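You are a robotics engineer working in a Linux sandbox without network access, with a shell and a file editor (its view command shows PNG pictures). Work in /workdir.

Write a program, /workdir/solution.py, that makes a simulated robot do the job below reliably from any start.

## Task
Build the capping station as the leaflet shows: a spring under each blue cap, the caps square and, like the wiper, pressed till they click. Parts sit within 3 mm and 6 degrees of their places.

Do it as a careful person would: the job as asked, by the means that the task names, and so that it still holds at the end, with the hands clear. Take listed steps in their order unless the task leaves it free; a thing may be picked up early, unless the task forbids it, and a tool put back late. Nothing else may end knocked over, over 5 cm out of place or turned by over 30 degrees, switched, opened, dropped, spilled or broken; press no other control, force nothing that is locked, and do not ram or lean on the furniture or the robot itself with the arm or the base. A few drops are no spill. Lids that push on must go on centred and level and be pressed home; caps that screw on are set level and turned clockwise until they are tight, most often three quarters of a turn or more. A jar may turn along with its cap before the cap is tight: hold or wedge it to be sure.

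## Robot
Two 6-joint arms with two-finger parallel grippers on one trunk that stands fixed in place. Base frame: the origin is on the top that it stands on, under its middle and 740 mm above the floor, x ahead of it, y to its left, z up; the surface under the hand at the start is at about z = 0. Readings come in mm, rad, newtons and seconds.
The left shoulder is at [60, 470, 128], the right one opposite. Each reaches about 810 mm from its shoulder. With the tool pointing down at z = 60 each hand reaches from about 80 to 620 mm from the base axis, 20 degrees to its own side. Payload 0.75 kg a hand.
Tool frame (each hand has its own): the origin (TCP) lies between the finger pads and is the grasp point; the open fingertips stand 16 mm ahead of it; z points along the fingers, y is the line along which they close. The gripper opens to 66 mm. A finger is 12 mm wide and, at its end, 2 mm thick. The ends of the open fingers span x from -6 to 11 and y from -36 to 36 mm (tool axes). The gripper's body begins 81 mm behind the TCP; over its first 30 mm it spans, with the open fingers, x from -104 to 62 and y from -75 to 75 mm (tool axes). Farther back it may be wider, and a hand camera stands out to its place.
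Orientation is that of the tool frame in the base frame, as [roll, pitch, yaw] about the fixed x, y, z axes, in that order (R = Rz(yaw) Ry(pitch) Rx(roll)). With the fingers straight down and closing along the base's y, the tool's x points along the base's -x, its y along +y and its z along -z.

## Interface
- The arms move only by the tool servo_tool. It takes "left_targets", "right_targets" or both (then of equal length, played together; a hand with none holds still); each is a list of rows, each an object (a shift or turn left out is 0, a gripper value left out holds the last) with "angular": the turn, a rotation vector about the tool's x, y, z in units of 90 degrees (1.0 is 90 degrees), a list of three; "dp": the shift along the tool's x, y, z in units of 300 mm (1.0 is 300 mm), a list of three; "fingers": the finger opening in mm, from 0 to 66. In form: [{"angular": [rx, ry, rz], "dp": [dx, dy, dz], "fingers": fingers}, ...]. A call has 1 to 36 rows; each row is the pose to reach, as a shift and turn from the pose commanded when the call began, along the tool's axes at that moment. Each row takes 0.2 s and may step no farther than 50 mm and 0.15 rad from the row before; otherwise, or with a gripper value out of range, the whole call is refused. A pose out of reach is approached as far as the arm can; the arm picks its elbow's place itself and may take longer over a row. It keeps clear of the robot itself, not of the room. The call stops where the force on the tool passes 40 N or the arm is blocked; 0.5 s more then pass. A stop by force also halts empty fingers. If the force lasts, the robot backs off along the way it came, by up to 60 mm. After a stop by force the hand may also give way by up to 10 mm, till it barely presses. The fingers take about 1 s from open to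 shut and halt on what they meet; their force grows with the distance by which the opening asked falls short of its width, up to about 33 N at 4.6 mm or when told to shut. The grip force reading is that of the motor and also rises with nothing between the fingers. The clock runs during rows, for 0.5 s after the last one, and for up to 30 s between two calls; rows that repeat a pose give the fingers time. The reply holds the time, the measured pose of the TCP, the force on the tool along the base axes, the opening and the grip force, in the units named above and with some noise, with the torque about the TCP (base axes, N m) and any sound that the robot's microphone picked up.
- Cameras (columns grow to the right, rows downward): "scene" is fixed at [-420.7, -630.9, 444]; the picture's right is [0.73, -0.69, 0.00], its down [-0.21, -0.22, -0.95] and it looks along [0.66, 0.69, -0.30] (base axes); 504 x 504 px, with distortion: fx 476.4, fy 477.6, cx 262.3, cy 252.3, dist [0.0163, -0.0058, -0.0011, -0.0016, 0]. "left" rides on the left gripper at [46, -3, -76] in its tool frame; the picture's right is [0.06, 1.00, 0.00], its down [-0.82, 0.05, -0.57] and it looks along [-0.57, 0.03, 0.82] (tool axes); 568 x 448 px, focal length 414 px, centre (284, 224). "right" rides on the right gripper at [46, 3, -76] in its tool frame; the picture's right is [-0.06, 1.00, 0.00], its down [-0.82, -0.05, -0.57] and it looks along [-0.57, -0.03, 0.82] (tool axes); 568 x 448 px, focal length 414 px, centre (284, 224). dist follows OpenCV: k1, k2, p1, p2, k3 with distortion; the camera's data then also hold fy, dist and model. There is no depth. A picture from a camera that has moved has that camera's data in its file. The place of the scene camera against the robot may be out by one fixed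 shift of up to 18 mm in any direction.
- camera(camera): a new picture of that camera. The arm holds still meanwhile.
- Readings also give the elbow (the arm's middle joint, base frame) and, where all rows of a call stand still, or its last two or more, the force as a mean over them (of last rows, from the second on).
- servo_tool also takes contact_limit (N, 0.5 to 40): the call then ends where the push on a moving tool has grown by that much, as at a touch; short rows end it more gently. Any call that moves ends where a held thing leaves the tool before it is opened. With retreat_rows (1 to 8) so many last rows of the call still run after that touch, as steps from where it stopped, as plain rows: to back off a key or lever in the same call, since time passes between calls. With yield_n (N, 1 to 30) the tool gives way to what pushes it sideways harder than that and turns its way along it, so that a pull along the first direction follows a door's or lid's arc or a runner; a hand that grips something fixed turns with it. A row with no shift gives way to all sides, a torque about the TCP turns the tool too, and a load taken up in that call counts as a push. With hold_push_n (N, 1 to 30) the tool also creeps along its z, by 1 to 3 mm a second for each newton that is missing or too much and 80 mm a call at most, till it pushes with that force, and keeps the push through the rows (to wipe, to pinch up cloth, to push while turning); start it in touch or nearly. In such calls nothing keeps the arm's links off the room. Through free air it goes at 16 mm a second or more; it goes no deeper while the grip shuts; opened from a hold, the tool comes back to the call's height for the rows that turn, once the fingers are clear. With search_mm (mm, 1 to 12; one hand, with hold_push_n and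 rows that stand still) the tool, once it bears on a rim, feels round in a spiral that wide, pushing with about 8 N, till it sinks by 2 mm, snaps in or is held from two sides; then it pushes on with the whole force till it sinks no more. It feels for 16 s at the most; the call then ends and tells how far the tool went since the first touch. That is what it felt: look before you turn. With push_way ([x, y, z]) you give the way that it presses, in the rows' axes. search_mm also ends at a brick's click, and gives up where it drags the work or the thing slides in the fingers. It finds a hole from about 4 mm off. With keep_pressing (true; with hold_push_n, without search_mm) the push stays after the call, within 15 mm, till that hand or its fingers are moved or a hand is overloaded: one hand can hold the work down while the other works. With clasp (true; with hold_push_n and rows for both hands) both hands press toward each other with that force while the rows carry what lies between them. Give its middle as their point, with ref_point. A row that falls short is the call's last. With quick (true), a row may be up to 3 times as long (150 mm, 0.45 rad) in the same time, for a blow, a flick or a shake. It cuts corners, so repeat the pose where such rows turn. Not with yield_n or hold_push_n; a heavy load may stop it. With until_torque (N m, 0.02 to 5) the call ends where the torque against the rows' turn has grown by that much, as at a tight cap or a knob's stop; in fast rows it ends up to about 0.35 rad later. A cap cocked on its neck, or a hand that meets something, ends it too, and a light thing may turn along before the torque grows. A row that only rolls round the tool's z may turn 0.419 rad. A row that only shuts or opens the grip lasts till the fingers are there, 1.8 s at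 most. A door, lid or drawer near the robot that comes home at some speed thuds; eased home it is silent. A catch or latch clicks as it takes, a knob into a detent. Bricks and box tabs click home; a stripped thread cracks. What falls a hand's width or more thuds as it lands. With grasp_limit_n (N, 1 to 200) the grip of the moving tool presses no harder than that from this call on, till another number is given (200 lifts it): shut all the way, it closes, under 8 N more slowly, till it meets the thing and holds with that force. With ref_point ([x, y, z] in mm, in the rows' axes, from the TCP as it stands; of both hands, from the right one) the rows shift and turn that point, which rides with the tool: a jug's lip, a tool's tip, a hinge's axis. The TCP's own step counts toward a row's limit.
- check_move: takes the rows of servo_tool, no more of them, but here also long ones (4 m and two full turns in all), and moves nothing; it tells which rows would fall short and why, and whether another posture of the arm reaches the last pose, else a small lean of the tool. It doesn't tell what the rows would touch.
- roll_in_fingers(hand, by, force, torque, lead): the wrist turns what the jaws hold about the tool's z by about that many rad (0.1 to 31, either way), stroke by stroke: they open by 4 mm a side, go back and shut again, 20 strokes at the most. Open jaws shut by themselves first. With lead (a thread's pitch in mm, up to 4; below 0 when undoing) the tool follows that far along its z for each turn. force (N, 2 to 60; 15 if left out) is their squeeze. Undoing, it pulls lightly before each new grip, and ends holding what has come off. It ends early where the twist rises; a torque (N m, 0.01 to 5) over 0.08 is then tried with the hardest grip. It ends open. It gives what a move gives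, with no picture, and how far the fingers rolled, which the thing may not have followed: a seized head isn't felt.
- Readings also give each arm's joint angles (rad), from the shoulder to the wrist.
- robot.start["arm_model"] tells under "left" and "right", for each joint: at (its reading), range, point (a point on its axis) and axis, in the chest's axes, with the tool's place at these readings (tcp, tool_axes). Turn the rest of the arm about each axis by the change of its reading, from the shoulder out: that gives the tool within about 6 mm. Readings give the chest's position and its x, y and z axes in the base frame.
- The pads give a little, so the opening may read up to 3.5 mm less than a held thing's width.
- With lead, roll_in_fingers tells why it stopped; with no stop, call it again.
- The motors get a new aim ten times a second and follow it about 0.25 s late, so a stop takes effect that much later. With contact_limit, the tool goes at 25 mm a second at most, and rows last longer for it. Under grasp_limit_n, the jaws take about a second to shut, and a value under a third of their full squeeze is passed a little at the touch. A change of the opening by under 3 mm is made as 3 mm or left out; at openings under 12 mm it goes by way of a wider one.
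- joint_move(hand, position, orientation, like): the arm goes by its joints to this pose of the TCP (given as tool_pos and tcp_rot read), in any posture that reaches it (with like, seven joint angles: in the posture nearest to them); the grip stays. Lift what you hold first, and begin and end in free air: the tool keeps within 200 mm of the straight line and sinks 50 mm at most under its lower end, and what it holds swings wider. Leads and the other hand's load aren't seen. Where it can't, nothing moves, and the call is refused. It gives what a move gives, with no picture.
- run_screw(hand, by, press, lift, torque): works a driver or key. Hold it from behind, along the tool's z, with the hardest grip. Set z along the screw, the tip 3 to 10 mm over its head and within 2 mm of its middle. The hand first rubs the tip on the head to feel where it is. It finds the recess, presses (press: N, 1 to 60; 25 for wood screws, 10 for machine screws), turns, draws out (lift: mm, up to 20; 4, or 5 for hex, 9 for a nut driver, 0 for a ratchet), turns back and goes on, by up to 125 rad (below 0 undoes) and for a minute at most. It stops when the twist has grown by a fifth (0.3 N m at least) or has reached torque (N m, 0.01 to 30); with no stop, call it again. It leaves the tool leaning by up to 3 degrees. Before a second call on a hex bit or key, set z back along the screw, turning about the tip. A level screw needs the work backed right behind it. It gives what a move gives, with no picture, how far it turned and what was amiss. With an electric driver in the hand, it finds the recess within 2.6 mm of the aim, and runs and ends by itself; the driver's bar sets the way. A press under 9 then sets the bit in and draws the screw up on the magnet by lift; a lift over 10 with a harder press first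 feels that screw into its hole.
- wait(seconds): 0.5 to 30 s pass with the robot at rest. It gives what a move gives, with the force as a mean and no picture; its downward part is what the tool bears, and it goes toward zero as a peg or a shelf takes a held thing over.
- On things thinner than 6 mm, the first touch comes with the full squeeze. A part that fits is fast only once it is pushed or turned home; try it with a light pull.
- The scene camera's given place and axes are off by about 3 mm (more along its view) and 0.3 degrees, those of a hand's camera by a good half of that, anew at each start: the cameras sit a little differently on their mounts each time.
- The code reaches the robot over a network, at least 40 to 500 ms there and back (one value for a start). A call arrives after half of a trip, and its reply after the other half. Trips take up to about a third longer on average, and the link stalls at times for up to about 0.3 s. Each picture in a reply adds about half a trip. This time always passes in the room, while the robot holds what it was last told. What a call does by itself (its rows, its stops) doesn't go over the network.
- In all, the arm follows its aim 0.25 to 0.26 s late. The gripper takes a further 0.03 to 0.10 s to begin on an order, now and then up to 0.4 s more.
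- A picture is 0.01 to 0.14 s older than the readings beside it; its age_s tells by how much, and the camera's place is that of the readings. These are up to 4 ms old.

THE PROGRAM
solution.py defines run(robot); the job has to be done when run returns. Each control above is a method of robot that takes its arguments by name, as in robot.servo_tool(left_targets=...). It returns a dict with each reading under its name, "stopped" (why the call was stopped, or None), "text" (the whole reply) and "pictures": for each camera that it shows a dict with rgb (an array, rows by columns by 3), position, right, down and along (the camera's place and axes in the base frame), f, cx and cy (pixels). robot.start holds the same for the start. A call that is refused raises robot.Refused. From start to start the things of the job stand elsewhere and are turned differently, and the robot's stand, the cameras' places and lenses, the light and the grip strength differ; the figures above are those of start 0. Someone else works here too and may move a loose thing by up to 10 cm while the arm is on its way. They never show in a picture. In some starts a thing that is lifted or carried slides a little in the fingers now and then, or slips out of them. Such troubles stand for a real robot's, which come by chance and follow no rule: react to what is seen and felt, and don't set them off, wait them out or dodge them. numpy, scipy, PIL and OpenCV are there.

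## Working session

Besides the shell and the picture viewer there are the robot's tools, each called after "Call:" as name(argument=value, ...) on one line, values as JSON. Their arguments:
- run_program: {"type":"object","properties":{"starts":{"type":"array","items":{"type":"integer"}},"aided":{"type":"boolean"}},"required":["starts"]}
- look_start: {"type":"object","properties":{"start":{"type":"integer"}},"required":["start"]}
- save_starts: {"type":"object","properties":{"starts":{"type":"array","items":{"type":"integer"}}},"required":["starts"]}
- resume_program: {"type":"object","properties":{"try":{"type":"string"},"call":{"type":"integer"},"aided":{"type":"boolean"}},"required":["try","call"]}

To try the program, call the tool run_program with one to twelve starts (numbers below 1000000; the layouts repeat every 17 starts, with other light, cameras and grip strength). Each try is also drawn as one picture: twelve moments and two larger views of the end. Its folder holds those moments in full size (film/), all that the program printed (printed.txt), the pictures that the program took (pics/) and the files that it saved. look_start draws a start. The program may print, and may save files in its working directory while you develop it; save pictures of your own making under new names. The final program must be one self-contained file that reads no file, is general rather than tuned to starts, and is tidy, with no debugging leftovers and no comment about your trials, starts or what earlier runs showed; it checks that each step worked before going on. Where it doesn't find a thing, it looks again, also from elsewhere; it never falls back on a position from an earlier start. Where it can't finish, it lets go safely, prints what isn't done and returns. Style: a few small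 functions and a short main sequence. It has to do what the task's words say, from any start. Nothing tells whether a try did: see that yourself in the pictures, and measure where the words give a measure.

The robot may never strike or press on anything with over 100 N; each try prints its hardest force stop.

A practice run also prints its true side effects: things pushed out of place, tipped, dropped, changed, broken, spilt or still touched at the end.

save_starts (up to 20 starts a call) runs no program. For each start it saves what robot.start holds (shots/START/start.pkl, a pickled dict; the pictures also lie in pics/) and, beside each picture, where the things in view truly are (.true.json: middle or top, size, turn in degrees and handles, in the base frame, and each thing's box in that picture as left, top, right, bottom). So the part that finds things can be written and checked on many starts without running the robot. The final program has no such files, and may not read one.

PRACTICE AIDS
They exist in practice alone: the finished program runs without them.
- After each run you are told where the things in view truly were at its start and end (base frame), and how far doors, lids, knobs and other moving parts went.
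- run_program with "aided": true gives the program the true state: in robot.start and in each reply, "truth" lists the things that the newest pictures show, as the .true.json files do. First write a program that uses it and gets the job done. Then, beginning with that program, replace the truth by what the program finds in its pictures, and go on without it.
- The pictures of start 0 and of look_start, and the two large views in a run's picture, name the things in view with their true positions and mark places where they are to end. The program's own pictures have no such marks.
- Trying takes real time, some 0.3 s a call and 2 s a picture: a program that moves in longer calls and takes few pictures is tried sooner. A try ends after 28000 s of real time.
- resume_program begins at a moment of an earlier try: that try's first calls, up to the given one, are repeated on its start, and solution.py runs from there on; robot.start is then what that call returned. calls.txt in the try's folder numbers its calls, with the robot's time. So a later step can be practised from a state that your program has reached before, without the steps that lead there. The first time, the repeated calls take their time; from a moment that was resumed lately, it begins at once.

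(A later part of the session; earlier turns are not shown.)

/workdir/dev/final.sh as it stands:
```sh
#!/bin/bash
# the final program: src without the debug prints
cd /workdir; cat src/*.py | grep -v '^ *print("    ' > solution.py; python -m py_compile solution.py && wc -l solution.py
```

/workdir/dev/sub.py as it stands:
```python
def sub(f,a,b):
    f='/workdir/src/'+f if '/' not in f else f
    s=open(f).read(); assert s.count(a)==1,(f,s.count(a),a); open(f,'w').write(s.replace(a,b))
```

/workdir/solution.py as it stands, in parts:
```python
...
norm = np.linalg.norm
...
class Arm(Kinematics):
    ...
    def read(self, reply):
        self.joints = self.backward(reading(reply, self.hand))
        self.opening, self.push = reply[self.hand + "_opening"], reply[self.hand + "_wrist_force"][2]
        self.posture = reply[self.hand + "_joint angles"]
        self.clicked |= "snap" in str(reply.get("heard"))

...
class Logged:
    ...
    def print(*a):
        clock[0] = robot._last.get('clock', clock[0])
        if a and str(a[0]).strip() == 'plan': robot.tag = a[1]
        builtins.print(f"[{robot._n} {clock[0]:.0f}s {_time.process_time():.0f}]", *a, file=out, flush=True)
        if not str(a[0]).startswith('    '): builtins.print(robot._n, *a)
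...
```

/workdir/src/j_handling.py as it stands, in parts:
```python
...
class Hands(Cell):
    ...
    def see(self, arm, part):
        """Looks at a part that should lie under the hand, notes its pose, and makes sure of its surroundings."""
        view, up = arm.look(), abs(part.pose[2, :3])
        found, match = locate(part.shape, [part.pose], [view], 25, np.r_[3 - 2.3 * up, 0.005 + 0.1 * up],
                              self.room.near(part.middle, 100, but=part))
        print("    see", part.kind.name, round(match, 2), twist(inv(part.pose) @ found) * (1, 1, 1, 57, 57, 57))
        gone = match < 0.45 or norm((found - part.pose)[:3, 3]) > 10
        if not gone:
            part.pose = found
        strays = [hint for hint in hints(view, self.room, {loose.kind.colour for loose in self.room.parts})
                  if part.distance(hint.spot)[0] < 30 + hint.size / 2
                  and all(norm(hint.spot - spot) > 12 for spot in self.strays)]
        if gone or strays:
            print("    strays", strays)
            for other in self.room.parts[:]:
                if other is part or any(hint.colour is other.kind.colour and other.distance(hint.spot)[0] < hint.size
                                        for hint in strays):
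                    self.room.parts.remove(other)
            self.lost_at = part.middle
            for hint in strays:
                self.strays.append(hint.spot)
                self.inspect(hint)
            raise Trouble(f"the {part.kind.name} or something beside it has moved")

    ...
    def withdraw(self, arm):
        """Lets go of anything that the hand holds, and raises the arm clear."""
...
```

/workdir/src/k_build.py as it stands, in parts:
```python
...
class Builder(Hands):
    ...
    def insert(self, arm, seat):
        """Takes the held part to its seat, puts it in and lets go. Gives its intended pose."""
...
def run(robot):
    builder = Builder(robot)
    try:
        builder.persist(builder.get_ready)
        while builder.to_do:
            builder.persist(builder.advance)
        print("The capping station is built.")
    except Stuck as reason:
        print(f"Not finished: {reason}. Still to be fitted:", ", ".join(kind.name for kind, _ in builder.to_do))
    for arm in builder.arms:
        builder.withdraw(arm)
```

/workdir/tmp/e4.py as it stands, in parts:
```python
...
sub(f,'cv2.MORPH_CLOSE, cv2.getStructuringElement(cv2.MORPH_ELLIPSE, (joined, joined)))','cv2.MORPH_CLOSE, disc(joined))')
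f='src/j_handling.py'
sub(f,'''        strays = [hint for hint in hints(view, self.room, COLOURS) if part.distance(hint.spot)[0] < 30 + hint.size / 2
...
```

View /workdir/tmp/a.png

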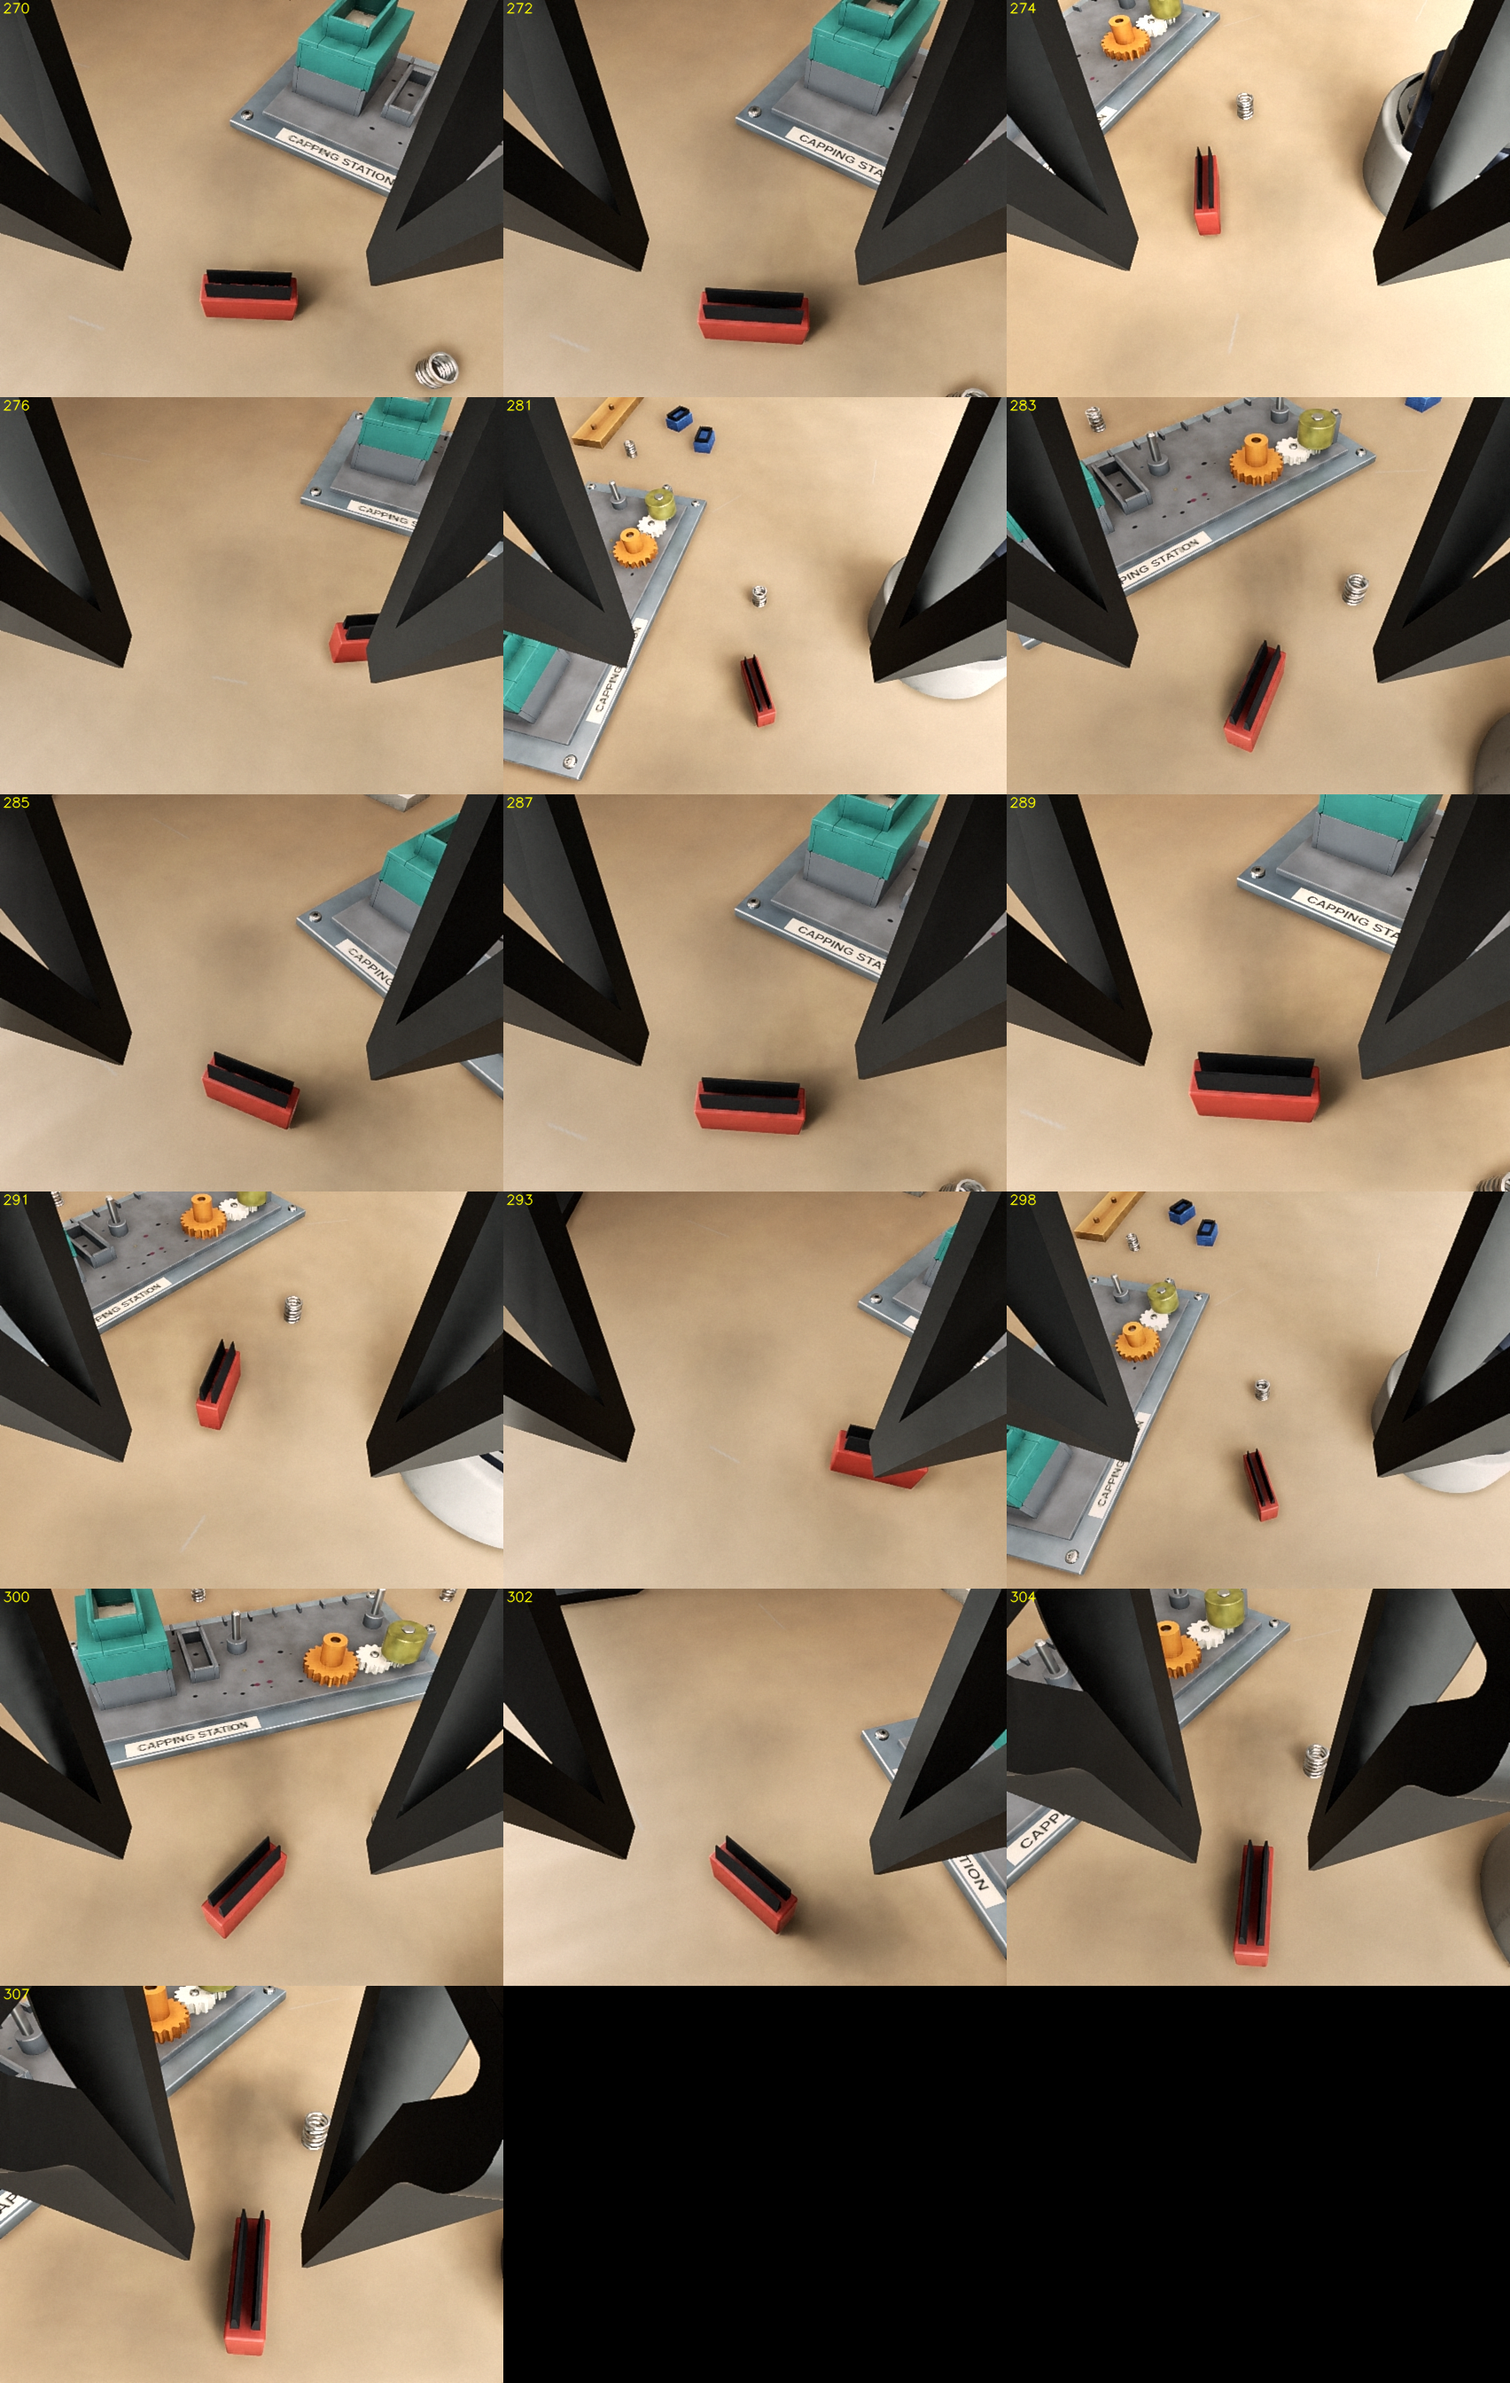

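```bash
cd /workdir; cat dev/sub.py; python - <<'E'
import sys; sys.path.insert(0,'dev')
from sub import sub
sub('src/j_handling.py', "and all(norm(hint.spot - spot) > 12 for spot in self.strays)]", "and all(norm(hint.spot - spot) > max(12, hint.size / 2) for spot in self.strays)]")
sub('src/k_build.py', '''        print("The capping station is built.")
''', '''        print("All parts are in their places.")
''')
sub('src/k_build.py', '''    for arm in builder.arms:
        builder.withdraw(arm)''', '''    finally:
        for arm in builder.arms:
            builder.withdraw(arm)''')
E
dev/final.sh; awk 'length>120{print FILENAME": "FNR": "length}' solution.py; grep -n "print(" solution.py; grep -n "#" solution.py | grep -iv "^[0-9]*:# ---" | head -60
python - <<'E'
import ast,re,collections
src=open('/workdir/solution.py').read()
t=ast.parse(src)
names=collections.Counter(re.findall(r'[A-Za-z_]\w*',src))
print([n for n,c in names.items() if c==1 and any(isinstance(x,(ast.FunctionDef,ast.ClassDef)) and x.name==n or isinstance(x,ast.Name) and isinstance(x.ctx,ast.Store) and x.id==n or isinstance(x,ast.Attribute) and isinstance(x.ctx,ast.Store) and x.attr==n for x in ast.walk(t))])
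for f in ast.walk(t):
    if isinstance(f,ast.FunctionDef):
        st={x.id for x in ast.walk(f) if isinstance(x,ast.Name) and isinstance(x.ctx,ast.Store)}|{a.arg for a in f.args.args}
        ld={x.id for x in ast.walk(f) if isinstance(x,ast.Name) and isinstance(x.ctx,ast.Load)}
        if st-ld-{'_','self'}: print(f.name, st-ld)
print(max((f.end_lineno-f.lineno,f.name) for f in ast.walk(t) if isinstance(f,ast.FunctionDef)))
E
```

```text
def sub(f,a,b):
    f='/workdir/src/'+f if '/' not in f else f
    s=open(f).read(); assert s.count(a)==1,(f,s.count(a),a); open(f,'w').write(s.replace(a,b))
1594 solution.py
513:def footprint(points):
736:        place, width, length = footprint(view.ground(outline, 5))
950:            patches = [footprint(view.ground(outline, 10))
1507:            print(f"The {grasp.part.kind.name} was pressed down, but no click was heard.")
1577:                print("Trying again:", trouble)
1589:        print("All parts are in their places.")
1591:        print(f"Not finished: {reason}. Still to be fitted:", ", ".join(kind.name for kind, _ in builder.to_do))
204:# The plate's frame: x away from the label, y toward the tray, z up from the table.
208:    box((10.2, 80.3), 5.3, 5.6, (-56.8, 55), "t"),                                          # label
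209:    *frame((63, 47), 3.1, 10, 28.5, (8, 82)), *frame((47, 19), 3.2, 10, 18.8, (8, 38)),    # tray, slot
211:    rod(3, 10, 28.1, (-28, -44)), rod(11, 10, 16, (-30, -74.5), ""),                        # gear pin, idler
212:    rod(12.3, 17.6, 33.4, (-35, -90.6)), box((7.2, 7.2), 10, 32, (-35, -106.8), "s"),       # motor
213:    *[rod(3.4, 5.3, 7.4, (x, y), "t") for x in (55.2, -55.2) for y in (120, -120)],         # screws
214:    *[box((7.5, 1.5), 10, 13.1, (45.8, y), "t") for y in range(-92, 49, 20)]], 3.0)        # ribs
219:# Colours, as the least and the greatest redness, blueness and lightness. Steel is told by its glints instead.
223:POSTURES = np.eye(4), about_y(np.pi / 2), about_x(np.pi / 2), about_y(np.pi)  # upright, on a side, upturned
233:        self.widths = widths    # the width between the fingers, for each of its axes that they may close along
234:        self.height = height    # where the fingers hold it
235:        self.depth = depth      # how far it slides down onto its seat
273:# The leaflet's steps: each part, and its seat on the plate.
282:        self.kind, self.grip = kind, None  # the grip is its pose in the frame of the tool that holds it
318:TABLE_COLOUR = np.array([0.175, -0.25])  # log(red / green) and log(blue / green) under white light
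319:# A finger's outline in the tool frame, less half the opening: outer edge, tip, inner edge.
493:    for _ in range(1 + (shape.size[1] > 3 * shape.size[0])):  # a long shape fits nearly as well when slid along itself
565:SAG = np.array([0, -18, -11.5, 0, 2.5, 0]) / 1000  # by how much each joint's aim has to lead to bear the arm's weight
566:SLACK = np.array([4.5, 12.5, 8, 3, 3, 5]) / 1000   # how far each joint trails its aim, by friction
567:STIFFNESS = 260e3                                  # of the shoulder and the elbow, N mm / rad
568:TO_MM = np.array([1, 1, 1, 100, 100, 100])         # weighs a twist's turn against its shift
579:        self.adrift = True  # whether the aim may differ from the pose that the robot holds as commanded
706:SURE = 0.68  # the share of its edges that match where the plate is truly found
707:Sighting = collections.namedtuple("Sighting", "match view camera")  # the camera's pose is in the plate's frame
750:    SPREAD = np.array([(0.02, 0.01, 0.008, 0.06, 0.03, 0.05),     # joint offsets
751:                       (0.5, 0.7, 0.7, 0.003, 0.003, 0.003),      # camera mount
752:                       (5.0, 3.0, 1.5, 0.003, 0.005, 0.002)])     # base
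795:# Sections of a finger: z, least and greatest x, and inner and outer y beyond half the opening.
798:# Rail, camera, bracket and wrist, as boxes in the tool frame.
801:GUARD = Shape([rod(100, -128, 55), rod(82, 55, 105)])  # round each shoulder: the robot lets no hand in here
802:READY = np.array([0, -0.17, 1.67, 0, 1.64, 0])  # a raised posture, good for swinging round
803:# Ways to leave a place: straight up by so much, and then such a share of the way to the raised posture.
1009:    slack = 25 + 25 * (room.plate.distance(hint.spot)[0] < 10)  # on the station it may lie higher than it seems
1031:# Survey poses: swing toward the middle (degrees), distance from the shoulder, height, tilt (degrees).
1034:# Looks at the plate: how far along it toward the arm, heading from the arm's own, tilt (both in degrees), distance.
1037:# Looks round a spot (heading, tilt, distance), and close looks at it in the order of their preference (tilt, heading).
1161:PINCH = np.array([3.3, 0, 12.0])  # where the fingers bear on a part, in the tool frame
1163:RELEASE = 7                       # by how much the fingers open to let go
1164:CARRY = 45                        # the height at which a load clears all loose parts
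1165:LEANS = 33, -45                   # tilts of a grasp from which the hand can stand up what lies on its side
1166:# Ways to fit the fingers into a tight place: aside, higher, and less widely opened.
1211:        self.strays = []  # spots beside parts that have been inspected once
1212:        self.taken = []   # tool poses of the grasps tried so far, so that one that fails is not chosen for ever
1303:        if part.kind.colour is STEEL:  # from so near, one coil passes for the next
1576:            except (Trouble, ValueError) as trouble:  # the latter where a picture shows too little to work on
[]
(23, 'route')
```

```bash
cd /workdir; cp solution.py final_v1.py; free -m
```

```text
               total        used        free      shared  buff/cache   available
Mem:            3984         406        3349          13         488        3578
Swap:              0           0           0
```

Call:
run_program(starts=[510,511,512,513,514,515,516,517,518,519], aided=false)

```text
start 510: the program ran to its end; ended at 1384 s after 506 calls; force stops 0; side effects: none; picture: runs/031_start510/film.png
truly, at the start (base frame, mm): lift gear middle [144.0, -7.0, 11.0], turned -115.0 degrees; waste ink pad middle [435.0, 43.0, 17.0], turned -146.0 degrees; spittoon funnel middle [127.0, 322.0, 15.0], turned 64.0 degrees; cap sled middle [84.0, 102.0, 17.0], turned -99.0 degrees; cap spring middle [264.0, 204.0, 8.0], turned 101.0 degrees; cap spring middle [255.0, -128.0, 8.0], turned -20.0 degrees; cap spring middle [423.0, -57.0, 8.0], turned 28.0 degrees; cap spring middle [365.0, -93.0, 8.0], turned 170.0 degrees; nozzle wiper middle [342.0, 280.0, 16.0], turned 140.0 degrees; nozzle cap middle [288.0, -259.0, 9.0], turned 89.0 degrees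; nozzle cap middle [427.0, -114.0, 9.0], turned 60.0 degrees; nozzle cap middle [507.0, -269.0, 9.0], turned 34.0 degrees; nozzle cap middle [222.0, -195.0, 9.0], turned -78.0 degrees; peg strip middle [375.0, -255.0, 8.0], turned -90.0 degrees; station leaflet middle [619.0, 59.0, 133.0], turned -87.0 degrees
truly, at the end (base frame, mm): lift gear middle [249.0, -19.0, 21.0], turned -107.0 degrees; spittoon funnel middle [285.0, 107.0, 45.0], turned 90.0 degrees; cap sled middle [289.0, -19.0, 36.0], turned -90.0 degrees; cap spring middle [289.0, 16.0, 39.0], turned 132.0 degrees; cap spring middle [289.0, -55.0, 39.0], turned -42.0 degrees; nozzle wiper middle [285.0, 63.0, 26.0], turned 90.0 degrees; nozzle cap middle [289.0, -55.0, 55.0], turned 90.0 degrees; nozzle cap middle [289.0, -7.0, 55.0], turned 90.0 degrees; nozzle cap middle [289.0, 17.0, 55.0], turned 90.0 degrees; nozzle cap middle [289.0, -31.0, 55.0], turned -90.0 degrees; peg strip middle [375.0, -255.0, 8.0], turned -90.0 degrees
Trying again: the pad cannot be put down as it is held
All parts are in their places.

start 511: the program ran to its end; ended at 1511 s after 550 calls; force stops 0; side effects: none; picture: runs/031_start511/film.png
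truly, at the start (base frame, mm): lift gear middle [414.0, -32.0, 11.0], turned 115.0 degrees; waste ink pad middle [105.0, 26.0, 17.0], turned 138.0 degrees; spittoon funnel middle [398.0, 265.0, 15.0], turned 72.0 degrees; cap sled middle [211.0, 279.0, 17.0], turned -176.0 degrees; cap spring middle [341.0, 54.0, 14.0], turned -75.0 degrees; cap spring middle [286.0, -245.0, 8.0], turned -51.0 degrees; cap spring middle [96.0, -182.0, 8.0], turned 66.0 degrees; cap spring middle [164.0, -101.0, 8.0], turned -95.0 degrees; nozzle wiper middle [436.0, 411.0, 16.0], turned 81.0 degrees; nozzle cap middle [236.0, -278.0, 9.0], turned 61.0 degrees; nozzle cap middle [42.0, -260.0, 9.0], turned 116.0 degrees; nozzle cap middle [459.0, 143.0, 9.0], turned -58.0 degrees; nozzle cap middle [320.0, -164.0, 9.0], turned -41.0 degrees; peg strip middle [375.0, -255.0, 8.0], turned -90.0 degrees; station leaflet middle [614.0, -77.0, 133.0], turned -91.0 degrees
truly, at the end (base frame, mm): lift gear middle [249.0, -19.0, 21.0], turned 138.0 degrees; spittoon funnel middle [284.0, 107.0, 45.0], turned 90.0 degrees; cap sled middle [289.0, -19.0, 36.0], turned 90.0 degrees; cap spring middle [288.0, -8.0, 39.0], turned -111.0 degrees; cap spring middle [288.0, -56.0, 39.0], turned -21.0 degrees; cap spring middle [288.0, -31.0, 39.0], turned -174.0 degrees; nozzle wiper middle [285.0, 63.0, 26.0], turned -90.0 degrees; nozzle cap middle [289.0, -7.0, 55.0], turned 90.0 degrees; nozzle cap middle [289.0, -31.0, 55.0], turned 91.0 degrees; nozzle cap middle [289.0, 17.0, 55.0], turned -90.0 degrees; nozzle cap middle [289.0, -55.0, 55.0], turned -90.0 degrees; peg strip middle [375.0, -255.0, 8.0], turned -90.0 degrees
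Trying again: the spring or something beside it has moved
All parts are in their places.

start 512: the program ran to its end; ended at 1266 s after 494 calls; force stops 0; side effects: none; picture: runs/031_start512/film.png
truly, at the start (base frame, mm): lift gear middle [433.0, -60.0, 11.0], turned 149.0 degrees; cap sled middle [359.0, 242.0, 17.0], turned 68.0 degrees; cap spring middle [308.0, 32.0, 18.0], turned -138.0 degrees; cap spring middle [93.0, -62.0, 8.0], turned 109.0 degrees; cap spring middle [475.0, -304.0, 8.0], turned 129.0 degrees; nozzle wiper middle [235.0, 436.0, 16.0], turned -95.0 degrees; nozzle cap middle [290.0, -382.0, 9.0], turned 157.0 degrees; nozzle cap middle [378.0, -130.0, 9.0], turned 125.0 degrees; nozzle cap middle [425.0, -190.0, 9.0], turned -154.0 degrees; nozzle cap middle [524.0, -202.0, 9.0], turned 165.0 degrees; peg strip middle [375.0, -255.0, 8.0], turned -90.0 degrees; station leaflet middle [626.0, 57.0, 133.0], turned -88.0 degrees
truly, at the end (base frame, mm): lift gear middle [249.0, -19.0, 21.0], turned 169.0 degrees; spittoon funnel middle [286.0, 108.0, 45.0], turned 90.0 degrees; cap sled middle [289.0, -20.0, 36.0], turned 90.0 degrees; cap spring middle [289.0, -56.0, 39.0], turned -137.0 degrees; cap spring middle [289.0, 17.0, 39.0], turned 109.0 degrees; nozzle wiper middle [285.0, 63.0, 26.0], turned -90.0 degrees; nozzle cap middle [289.0, -8.0, 55.0], turned -90.0 degrees; nozzle cap middle [289.0, -32.0, 55.0], turned 90.0 degrees; nozzle cap middle [289.0, 16.0, 55.0], turned -91.0 degrees; nozzle cap middle [289.0, -56.0, 55.0], turned -90.0 degrees; peg strip middle [375.0, -255.0, 8.0], turned -90.0 degrees
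All parts are in their places.

start 513: the program ran to its end; ended at 1248 s after 455 calls; force stops 0; side effects: none; picture: runs/031_start513/film.png
truly, at the start (base frame, mm): lift gear middle [106.0, -61.0, 11.0], turned -157.0 degrees; waste ink pad middle [28.0, 198.0, 17.0], turned -146.0 degrees; cap sled middle [442.0, 358.0, 17.0], turned 97.0 degrees; cap spring middle [353.0, -102.0, 8.0], turned -159.0 degrees; cap spring middle [369.0, -16.0, 8.0], turned 97.0 degrees; cap spring middle [327.0, 110.0, 8.0], turned 93.0 degrees; nozzle wiper middle [202.0, 232.0, 16.0], turned 7.0 degrees; nozzle cap middle [142.0, -119.0, 9.0], turned -173.0 degrees; nozzle cap middle [389.0, -279.0, 9.0], turned 14.0 degrees; nozzle cap middle [337.0, 27.0, 9.0], turned 97.0 degrees; nozzle cap middle [231.0, -151.0, 9.0], turned 93.0 degrees; peg strip middle [325.0, -255.0, 8.0], turned -90.0 degrees; station leaflet middle [554.0, -16.0, 133.0], turned -85.0 degrees
truly, at the end (base frame, mm): lift gear middle [199.0, -19.0, 21.0], turned -166.0 degrees; spittoon funnel middle [235.0, 108.0, 45.0], turned 90.0 degrees; cap sled middle [239.0, -20.0, 36.0], turned 90.0 degrees; cap spring middle [238.0, -32.0, 39.0], turned 118.0 degrees; cap spring middle [238.0, -7.0, 39.0], turned 51.0 degrees; cap spring middle [239.0, -55.0, 39.0], turned 63.0 degrees; nozzle wiper middle [235.0, 63.0, 26.0], turned -90.0 degrees; nozzle cap middle [239.0, -56.0, 55.0], turned -90.0 degrees; nozzle cap middle [239.0, 16.0, 55.0], turned 90.0 degrees; nozzle cap middle [239.0, -8.0, 55.0], turned 90.0 degrees; nozzle cap middle [239.0, -32.0, 55.0], turned 90.0 degrees; peg strip middle [325.0, -255.0, 8.0], turned -90.0 degrees
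All parts are in their places.

start 514: the program ran to its end; ended at 1569 s after 577 calls; force stops 0; side effects: none; picture: runs/031_start514/film.png
truly, at the start (base frame, mm): lift gear middle [265.0, -149.0, 11.0], turned -72.0 degrees; waste ink pad middle [440.0, 111.0, 17.0], turned 161.0 degrees; spittoon funnel middle [178.0, 331.0, 15.0], turned -172.0 degrees; cap sled middle [429.0, 315.0, 17.0], turned -144.0 degrees; cap spring middle [481.0, -70.0, 8.0], turned -162.0 degrees; cap spring middle [205.0, -131.0, 8.0], turned 93.0 degrees; cap spring middle [291.0, -280.0, 8.0], turned 11.0 degrees; cap spring middle [482.0, -185.0, 8.0], turned 165.0 degrees; nozzle wiper middle [363.0, 206.0, 16.0], turned -61.0 degrees; nozzle cap middle [50.0, -75.0, 9.0], turned -90.0 degrees; nozzle cap middle [441.0, -260.0, 9.0], turned 151.0 degrees; nozzle cap middle [355.0, -427.0, 9.0], turned 40.0 degrees; nozzle cap middle [318.0, -335.0, 9.0], turned -18.0 degrees; station leaflet middle [615.0, 0.0, 133.0], turned -92.0 degrees; peg strip middle [375.0, -255.0, 8.0], turned -90.0 degrees
truly, at the end (base frame, mm): lift gear middle [249.0, -19.0, 21.0], turned -39.0 degrees; spittoon funnel middle [285.0, 108.0, 45.0], turned -90.0 degrees; cap sled middle [289.0, -19.0, 36.0], turned 90.0 degrees; cap spring middle [289.0, -56.0, 39.0], turned 2.0 degrees; cap spring middle [290.0, -8.0, 39.0], turned -171.0 degrees; cap spring middle [290.0, 17.0, 39.0], turned -37.0 degrees; nozzle wiper middle [285.0, 63.0, 26.0], turned 90.0 degrees; nozzle cap middle [289.0, -55.0, 55.0], turned -90.0 degrees; nozzle cap middle [289.0, -31.0, 55.0], turned -90.0 degrees; nozzle cap middle [289.0, 17.0, 55.0], turned 90.0 degrees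; nozzle cap middle [289.0, -7.0, 55.0], turned 90.0 degrees; peg strip middle [375.0, -255.0, 8.0], turned -90.0 degrees
Trying again: the wiper is not between the fingers
All parts are in their places.

start 515: the program ran to its end; ended at 1492 s after 595 calls; force stops 0; side effects: none; picture: runs/031_start515/film.png
truly, at the start (base frame, mm): lift gear middle [190.0, -238.0, 11.0], turned 53.0 degrees; waste ink pad middle [254.0, 335.0, 17.0], turned 121.0 degrees; spittoon funnel middle [264.0, 508.0, 15.0], turned 169.0 degrees; cap sled middle [356.0, 405.0, 17.0], turned -92.0 degrees; cap spring middle [237.0, -89.0, 8.0], turned 58.0 degrees; cap spring middle [213.0, 91.0, 18.0], turned -144.0 degrees; cap spring middle [60.0, -244.0, 8.0], turned -124.0 degrees; cap spring middle [77.0, -349.0, 8.0], turned -162.0 degrees; nozzle wiper middle [318.0, 214.0, 16.0], turned -174.0 degrees; nozzle cap middle [282.0, 95.0, 9.0], turned 125.0 degrees; nozzle cap middle [413.0, -170.0, 9.0], turned 171.0 degrees; nozzle cap middle [351.0, -18.0, 9.0], turned -1.0 degrees; nozzle cap middle [414.0, -234.0, 9.0], turned 71.0 degrees; station leaflet middle [535.0, 147.0, 133.0], turned -90.0 degrees; peg strip middle [275.0, -205.0, 8.0], turned -90.0 degrees
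truly, at the end (base frame, mm): lift gear middle [149.0, 31.0, 21.0], turned 66.0 degrees; spittoon funnel middle [185.0, 157.0, 45.0], turned -90.0 degrees; cap sled middle [189.0, 31.0, 36.0], turned -90.0 degrees; cap spring middle [189.0, 19.0, 39.0], turned 29.0 degrees; cap spring middle [188.0, 68.0, 39.0], turned -178.0 degrees; cap spring middle [188.0, 43.0, 39.0], turned -69.0 degrees; cap spring middle [189.0, -5.0, 39.0], turned 98.0 degrees; nozzle wiper middle [185.0, 113.0, 26.0], turned 90.0 degrees; nozzle cap middle [189.0, 67.0, 55.0], turned 90.0 degrees; nozzle cap middle [189.0, 19.0, 55.0], turned -90.0 degrees; nozzle cap middle [189.0, -5.0, 55.0], turned 90.0 degrees; nozzle cap middle [189.0, 43.0, 55.0], turned 90.0 degrees; peg strip middle [275.0, -205.0, 8.0], turned -90.0 degrees; station leaflet middle [535.0, 147.0, 133.0], turned -90.0 degrees
Trying again: the funnel or something beside it has moved
All parts are in their places.

start 516: the program ran to its end; ended at 820 s after 283 calls; force stops 0; side effects: none; picture: runs/031_start516/film.png
truly, at the start (base frame, mm): lift gear middle [415.0, -86.0, 11.0], turned 157.0 degrees; waste ink pad middle [413.0, 62.0, 17.0], turned 133.0 degrees; spittoon funnel middle [93.0, 62.0, 15.0], turned -34.0 degrees; cap sled middle [377.0, 270.0, 17.0], turned 70.0 degrees; cap spring middle [487.0, -206.0, 8.0], turned 29.0 degrees; cap spring middle [199.0, 7.0, 6.0], turned 95.0 degrees; cap spring middle [217.0, -137.0, 14.0], turned 33.0 degrees; cap spring middle [395.0, -170.0, 8.0], turned 11.0 degrees; nozzle wiper middle [286.0, 185.0, 16.0], turned -40.0 degrees; nozzle cap middle [225.0, -261.0, 9.0], turned -62.0 degrees; nozzle cap middle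 [279.0, -306.0, 9.0], turned 101.0 degrees; nozzle cap middle [140.0, -325.0, 9.0], turned 132.0 degrees; peg strip middle [375.0, -305.0, 8.0], turned -90.0 degrees; station leaflet middle [624.0, 22.0, 133.0], turned -91.0 degrees
truly, at the end (base frame, mm): lift gear middle [415.0, -86.0, 11.0], turned 157.0 degrees; waste ink pad middle [413.0, 62.0, 17.0], turned 133.0 degrees; spittoon funnel middle [93.0, 62.0, 15.0], turned -34.0 degrees; cap sled middle [377.0, 270.0, 17.0], turned 70.0 degrees; cap spring middle [487.0, -206.0, 8.0], turned 29.0 degrees; cap spring middle [199.0, 7.0, 6.0], turned 95.0 degrees; cap spring middle [217.0, -137.0, 14.0], turned 33.0 degrees; cap spring middle [395.0, -170.0, 8.0], turned 11.0 degrees; nozzle wiper middle [286.0, 185.0, 16.0], turned -40.0 degrees; nozzle cap middle [225.0, -261.0, 9.0], turned -62.0 degrees; nozzle cap middle [279.0, -306.0, 9.0], turned 101.0 degrees; peg strip middle [375.0, -305.0, 8.0], turned -90.0 degrees
Not finished: a cap was not found. Still to be fitted: gear, pad, funnel, wiper, sled, spring, spring, spring, spring, cap, cap, cap, cap

start 517: the program ran to its end; ended at 1308 s after 466 calls; force stops 0; side effects: none; picture: runs/031_start517/film.png
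truly, at the start (base frame, mm): lift gear middle [383.0, -100.0, 11.0], turned -87.0 degrees; waste ink pad middle [133.0, 317.0, 17.0], turned -163.0 degrees; spittoon funnel middle [79.0, 208.0, 15.0], turned -62.0 degrees; cap sled middle [503.0, 300.0, 17.0], turned -158.0 degrees; cap spring middle [353.0, -32.0, 8.0], turned 141.0 degrees; cap spring middle [310.0, -150.0, 8.0], turned -166.0 degrees; nozzle wiper middle [348.0, 303.0, 16.0], turned -47.0 degrees; nozzle cap middle [188.0, -194.0, 9.0], turned 125.0 degrees; nozzle cap middle [244.0, -347.0, 9.0], turned 87.0 degrees; nozzle cap middle [381.0, 92.0, 9.0], turned -12.0 degrees; nozzle cap middle [221.0, -287.0, 9.0], turned -154.0 degrees; station leaflet middle [540.0, -96.0, 133.0], turned -83.0 degrees; peg strip middle [375.0, -255.0, 8.0], turned -90.0 degrees
truly, at the end (base frame, mm): lift gear middle [249.0, -19.0, 21.0], turned -84.0 degrees; waste ink pad middle [285.0, 106.0, 27.0], turned -90.0 degrees; spittoon funnel middle [286.0, 106.0, 45.0], turned 90.0 degrees; cap sled middle [289.0, -20.0, 36.0], turned 90.0 degrees; cap spring middle [288.0, -56.0, 39.0], turned -15.0 degrees; cap spring middle [288.0, -32.0, 39.0], turned -129.0 degrees; cap spring middle [288.0, -8.0, 39.0], turned -134.0 degrees; nozzle wiper middle [285.0, 63.0, 26.0], turned -90.0 degrees; nozzle cap middle [289.0, -56.0, 55.0], turned 90.0 degrees; nozzle cap middle [289.0, -32.0, 55.0], turned 90.0 degrees; nozzle cap middle [289.0, 16.0, 55.0], turned 90.0 degrees; nozzle cap middle [289.0, -8.0, 55.0], turned -90.0 degrees; peg strip middle [375.0, -255.0, 8.0], turned -90.0 degrees; station leaflet middle [540.0, -96.0, 133.0], turned -83.0 degrees
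All parts are in their places.

start 518: the program ran to its end; ended at 1206 s after 472 calls; force stops 0; side effects: none; picture: runs/031_start518/film.png
truly, at the start (base frame, mm): lift gear middle [146.0, -164.0, 11.0], turned 4.0 degrees; waste ink pad middle [409.0, 185.0, 17.0], turned -13.0 degrees; cap sled middle [423.0, 31.0, 17.0], turned 51.0 degrees; cap spring middle [556.0, -325.0, 8.0], turned -9.0 degrees; cap spring middle [322.0, -306.0, 8.0], turned -13.0 degrees; cap spring middle [422.0, -138.0, 8.0], turned -102.0 degrees; nozzle wiper middle [422.0, 262.0, 16.0], turned -125.0 degrees; nozzle cap middle [335.0, -449.0, 9.0], turned -91.0 degrees; nozzle cap middle [283.0, -175.0, 9.0], turned -179.0 degrees; nozzle cap middle [467.0, -133.0, 9.0], turned 153.0 degrees; nozzle cap middle [90.0, -332.0, 9.0], turned -23.0 degrees; peg strip middle [375.0, -255.0, 8.0], turned -90.0 degrees
truly, at the end (base frame, mm): lift gear middle [249.0, -19.0, 21.0], turned 4.0 degrees; spittoon funnel middle [286.0, 106.0, 45.0], turned -90.0 degrees; cap sled middle [289.0, -19.0, 36.0], turned -90.0 degrees; nozzle wiper middle [285.0, 63.0, 26.0], turned 90.0 degrees; nozzle cap middle [289.0, -7.0, 55.0], turned -90.0 degrees; nozzle cap middle [289.0, 17.0, 55.0], turned -91.0 degrees; nozzle cap middle [289.0, -31.0, 55.0], turned 89.0 degrees; nozzle cap middle [289.0, -55.0, 55.0], turned -90.0 degrees; peg strip middle [375.0, -255.0, 8.0], turned -90.0 degrees
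All parts are in their places.

start 519: the program ran to its end; ended at 1340 s after 501 calls; force stops 0; side effects: none; picture: runs/031_start519/film.png
truly, at the start (base frame, mm): lift gear middle [410.0, -247.0, 11.0], turned 73.0 degrees; waste ink pad middle [371.0, 19.0, 17.0], turned -28.0 degrees; spittoon funnel middle [386.0, 118.0, 15.0], turned -107.0 degrees; cap sled middle [315.0, 404.0, 17.0], turned 60.0 degrees; cap spring middle [341.0, -162.0, 8.0], turned -66.0 degrees; cap spring middle [389.0, -55.0, 8.0], turned 69.0 degrees; cap spring middle [136.0, -97.0, 8.0], turned 99.0 degrees; nozzle wiper middle [294.0, 265.0, 16.0], turned -53.0 degrees; nozzle cap middle [187.0, -244.0, 9.0], turned -174.0 degrees; nozzle cap middle [250.0, -274.0, 9.0], turned -79.0 degrees; nozzle cap middle [148.0, -289.0, 9.0], turned 25.0 degrees; nozzle cap middle [436.0, -91.0, 9.0], turned -131.0 degrees; peg strip middle [325.0, -305.0, 8.0], turned -90.0 degrees; station leaflet middle [578.0, -53.0, 133.0], turned -92.0 degrees
truly, at the end (base frame, mm): lift gear middle [199.0, -69.0, 21.0], turned 97.0 degrees; waste ink pad middle [235.0, 57.0, 27.0], turned 90.0 degrees; spittoon funnel middle [235.0, 56.0, 45.0], turned -90.0 degrees; cap sled middle [239.0, -69.0, 36.0], turned 90.0 degrees; cap spring middle [239.0, -106.0, 39.0], turned 83.0 degrees; cap spring middle [239.0, -34.0, 39.0], turned -10.0 degrees; cap spring middle [239.0, -81.0, 39.0], turned 111.0 degrees; cap spring middle [239.0, -58.0, 39.0], turned 113.0 degrees; nozzle wiper middle [235.0, 13.0, 26.0], turned -90.0 degrees; nozzle cap middle [239.0, -81.0, 55.0], turned -90.0 degrees; nozzle cap middle [239.0, -57.0, 55.0], turned -90.0 degrees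; nozzle cap middle [239.0, -33.0, 55.0], turned 91.0 degrees; nozzle cap middle [239.0, -105.0, 55.0], turned 90.0 degrees; peg strip middle [325.0, -305.0, 8.0], turned -90.0 degrees
All parts are in their places.
```

View /workdir/runs/031_start516/film.png

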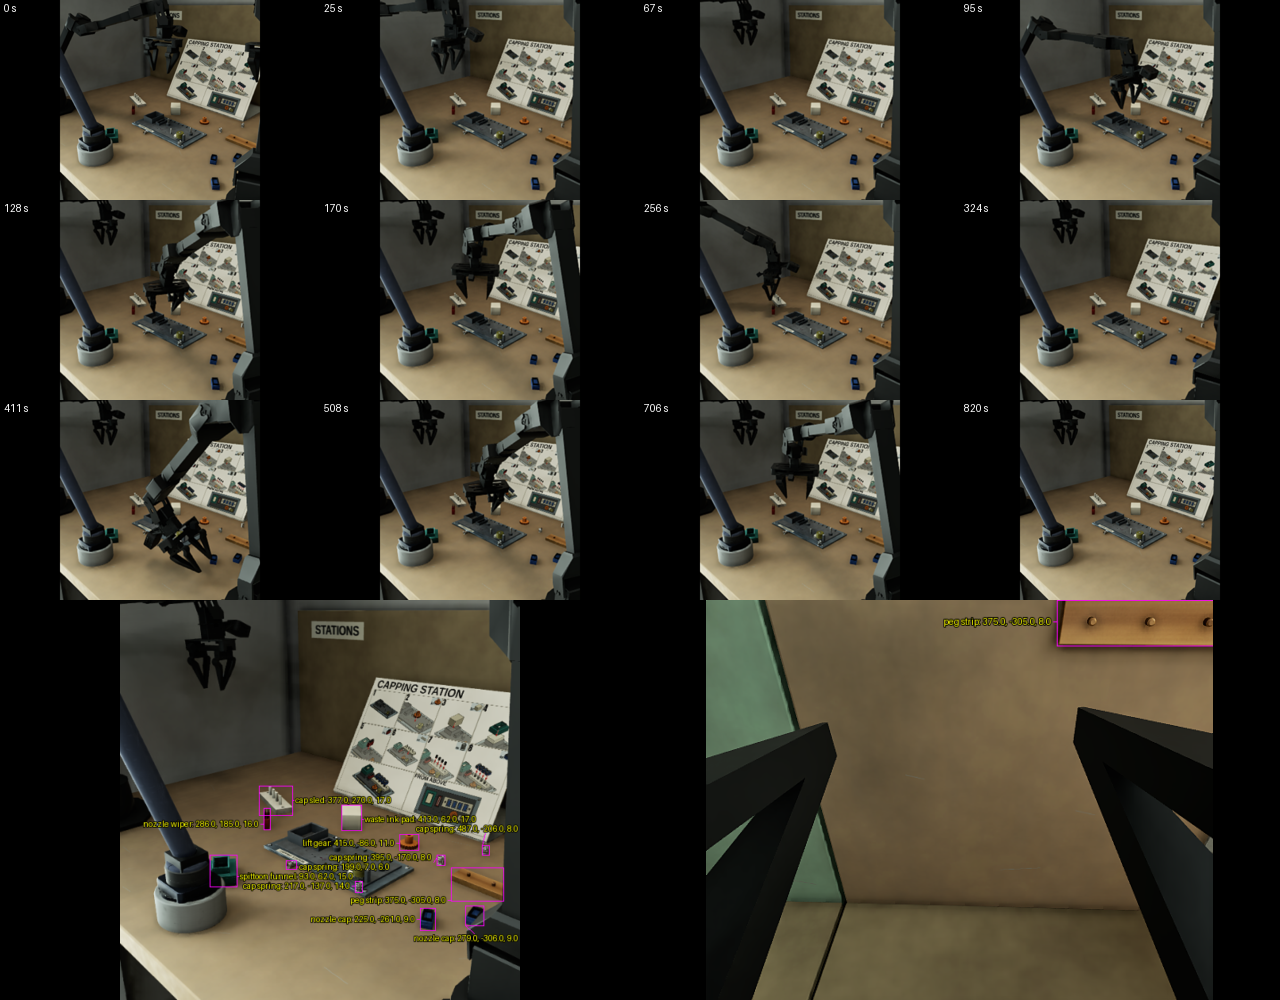

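```bash
cd /workdir; ls runs/031_start516/pics | grep png | wc -l; ls runs/031_start516/pics | grep png | tr '\n' ' '; cat tmp/t41.py; cat dev/log.py dev/wrap.py
```

```text
130
000_left.png 000_right.png 000_scene.png 007_left.png 009_left.png 012_left.png 014_left.png 017_left.png 019_left.png 022_left.png 026_right.png 029_right.png 031_right.png 034_right.png 036_right.png 039_right.png 041_right.png 046_left.png 048_left.png 051_left.png 054_left.png 058_left.png 061_left.png 064_left.png 068_right.png 071_right.png 073_right.png 076_right.png 079_right.png 082_right.png 084_right.png 087_right.png 089_right.png 092_right.png 094_right.png 097_right.png 101_left.png 103_left.png 106_left.png 108_left.png 111_left.png 113_left.png 116_left.png 118_left.png 122_right.png 124_right.png 128_right.png 130_right.png 132_right.png 135_right.png 137_right.png 139_right.png 142_right.png 144_right.png 146_right.png 150_right.png 153_left.png 156_left.png 159_left.png 164_right.png 166_right.png 170_right.png 172_right.png 174_right.png 177_right.png 179_right.png 181_right.png 185_right.png 187_right.png 189_right.png 193_right.png 196_right.png 199_right.png 202_right.png 204_right.png 206_right.png 208_right.png 211_right.png 213_right.png 215_right.png 217_right.png 219_right.png 221_right.png 224_right.png 226_right.png 228_right.png 230_right.png 233_left.png 235_left.png 237_left.png 240_left.png 243_left.png 245_left.png 247_left.png 250_left.png 252_left.png 254_left.png 256_left.png 258_left.png 260_left.png 262_left.png 265_right.png 267_right.png 270_right.png 272_right.png 274_right.png 276_right.png 278_right.png 280_right.png 283_right.png 285_right.png 287_right.png 289_right.png 291_right.png 293_right.png 295_right.png 299_left.png 301_left.png 303_left.png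 305_left.png 308_left.png 310_left.png 313_left.png 315_left.png 317_left.png 319_left.png 321_left.png 323_left.png 325_left.png 327_left.png import sys; sys.path.insert(0,'/workdir/dev')
from dv import *
run=sys.argv[1]; a,b=int(sys.argv[2]),int(sys.argv[3]); name=sys.argv[4] if len(sys.argv)>4 else None
arms,V=views(run,lambda e:a<=e['n']<=b); ims=[]
for v in V:
    print(v.n,v.arm.hand,round(v.opening,1),[(t['centre'],t['yaw'],t['tilt'],t['foot_top_z']) for t in (v.truth or []) if name and name in t['name']])
    im=np.ascontiguousarray(v.rgb[::-1,::-1]); cv2.putText(im,str(v.n),(3,14),0,.5,(255,255,0),1,cv2.LINE_AA); ims.append(im)
sheet(ims,3)
import pickle, time
class Logged:
    """Development wrapper: records each call and reply."""
    def __init__(s, robot, name='log.pkl'):
        s._r=robot; s.Refused=robot.Refused; s.start=robot.start; s._f=open(name,'wb'); s._n=0; s.tag=None
        s._put('start',{},robot.start)
    def _put(s,name,kw,rep):
        rep=dict(rep); rep['pictures']={c:{k:v for k,v in p.items() if k!='rgb'} for c,p in rep.get('pictures',{}).items()}
        pickle.dump(dict(n=s._n,name=name,kw=kw,rep=rep,tag=s.tag),s._f); s._f.flush(); s._n+=1
    def note(s,**kw):
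        pickle.dump(dict(n=s._n,name='note',kw=kw,rep={'pictures':{}},tag=s.tag),s._f); s._f.flush()
    def __getattr__(s,name):
        fn=getattr(s._r,name)
        def call(**kw):
            rep=fn(**kw); s._last=rep; s._put(name,kw,rep); return rep
        return call


import builtins, time as _time
_run = run
def run(robot):
    """development: log every call, and stamp printed lines with call number, robot time and processor time"""
    global print
    np.set_printoptions(precision=2, suppress=True, linewidth=220)
    robot = Logged(robot); robot._last = robot.start; robot.tag = 'survey'; clock = [0]; out = open('debug.txt', 'w')
    def print(*a):
        clock[0] = robot._last.get('clock', clock[0])
        if a and str(a[0]).strip() == 'plan': robot.tag = a[1]
        builtins.print(f"[{robot._n} {clock[0]:.0f}s {_time.process_time():.0f}]", *a, file=out, flush=True)
        if not str(a[0]).startswith('    '): builtins.print(robot._n, *a)
    _run(robot)
    import resource; print('    peak MB', resource.getrusage(resource.RUSAGE_SELF).ru_maxrss // 1024)


_look = Arm.look
_cell = Cell.__init__
def _cell_init(self, robot):
    _cell(self, robot); Arm.cell = self
Cell.__init__ = _cell_init
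def _noting_look(arm):
    """development: note the program's beliefs beside each picture"""
    import sys
    room, held = arm.cell.room, arm.held
    arm.robot.note(by=sys._getframe(1).f_code.co_name, hand=arm.hand, arm={k: getattr(arm, k) for k in ('base', 'offsets', 'mount', 'given_mount', 'tint')},
                   plate=room.plate and room.plate.pose, held=held and (held.part.kind.name, held.part.grip, held.grip, held.width),
                   parts=[(p.kind.name, p.pose) for p in room.parts], done=len(STEPS) - len(arm.cell.to_do))
    return _look(arm)
Arm.look = _noting_look
```

```bash
cd /workdir; cat > tmp/t80.py <<'E'
import sys, cv2, numpy as np, glob
run=sys.argv[1]; ns=sys.argv[2].split(','); ims=[]
for n in ns:
    f=glob.glob(f'/workdir/runs/{run}/pics/{int(n):03d}_[lr]*.png')[0]
    im=np.ascontiguousarray(cv2.imread(f)[::-1,::-1]); cv2.putText(im,n,(3,14),0,.5,(0,255,255),1,cv2.LINE_AA); ims.append(im)
while len(ims)%3: ims.append(0*ims[0])
cv2.imwrite('/workdir/tmp/a.png',np.vstack([np.hstack(ims[i:i+3]) for i in range(0,len(ims),3)]))
E
python tmp/t80.py 031_start516 26,29,31,34,36,39,41,164,166,170,172,174
```

```text
(no output)
```

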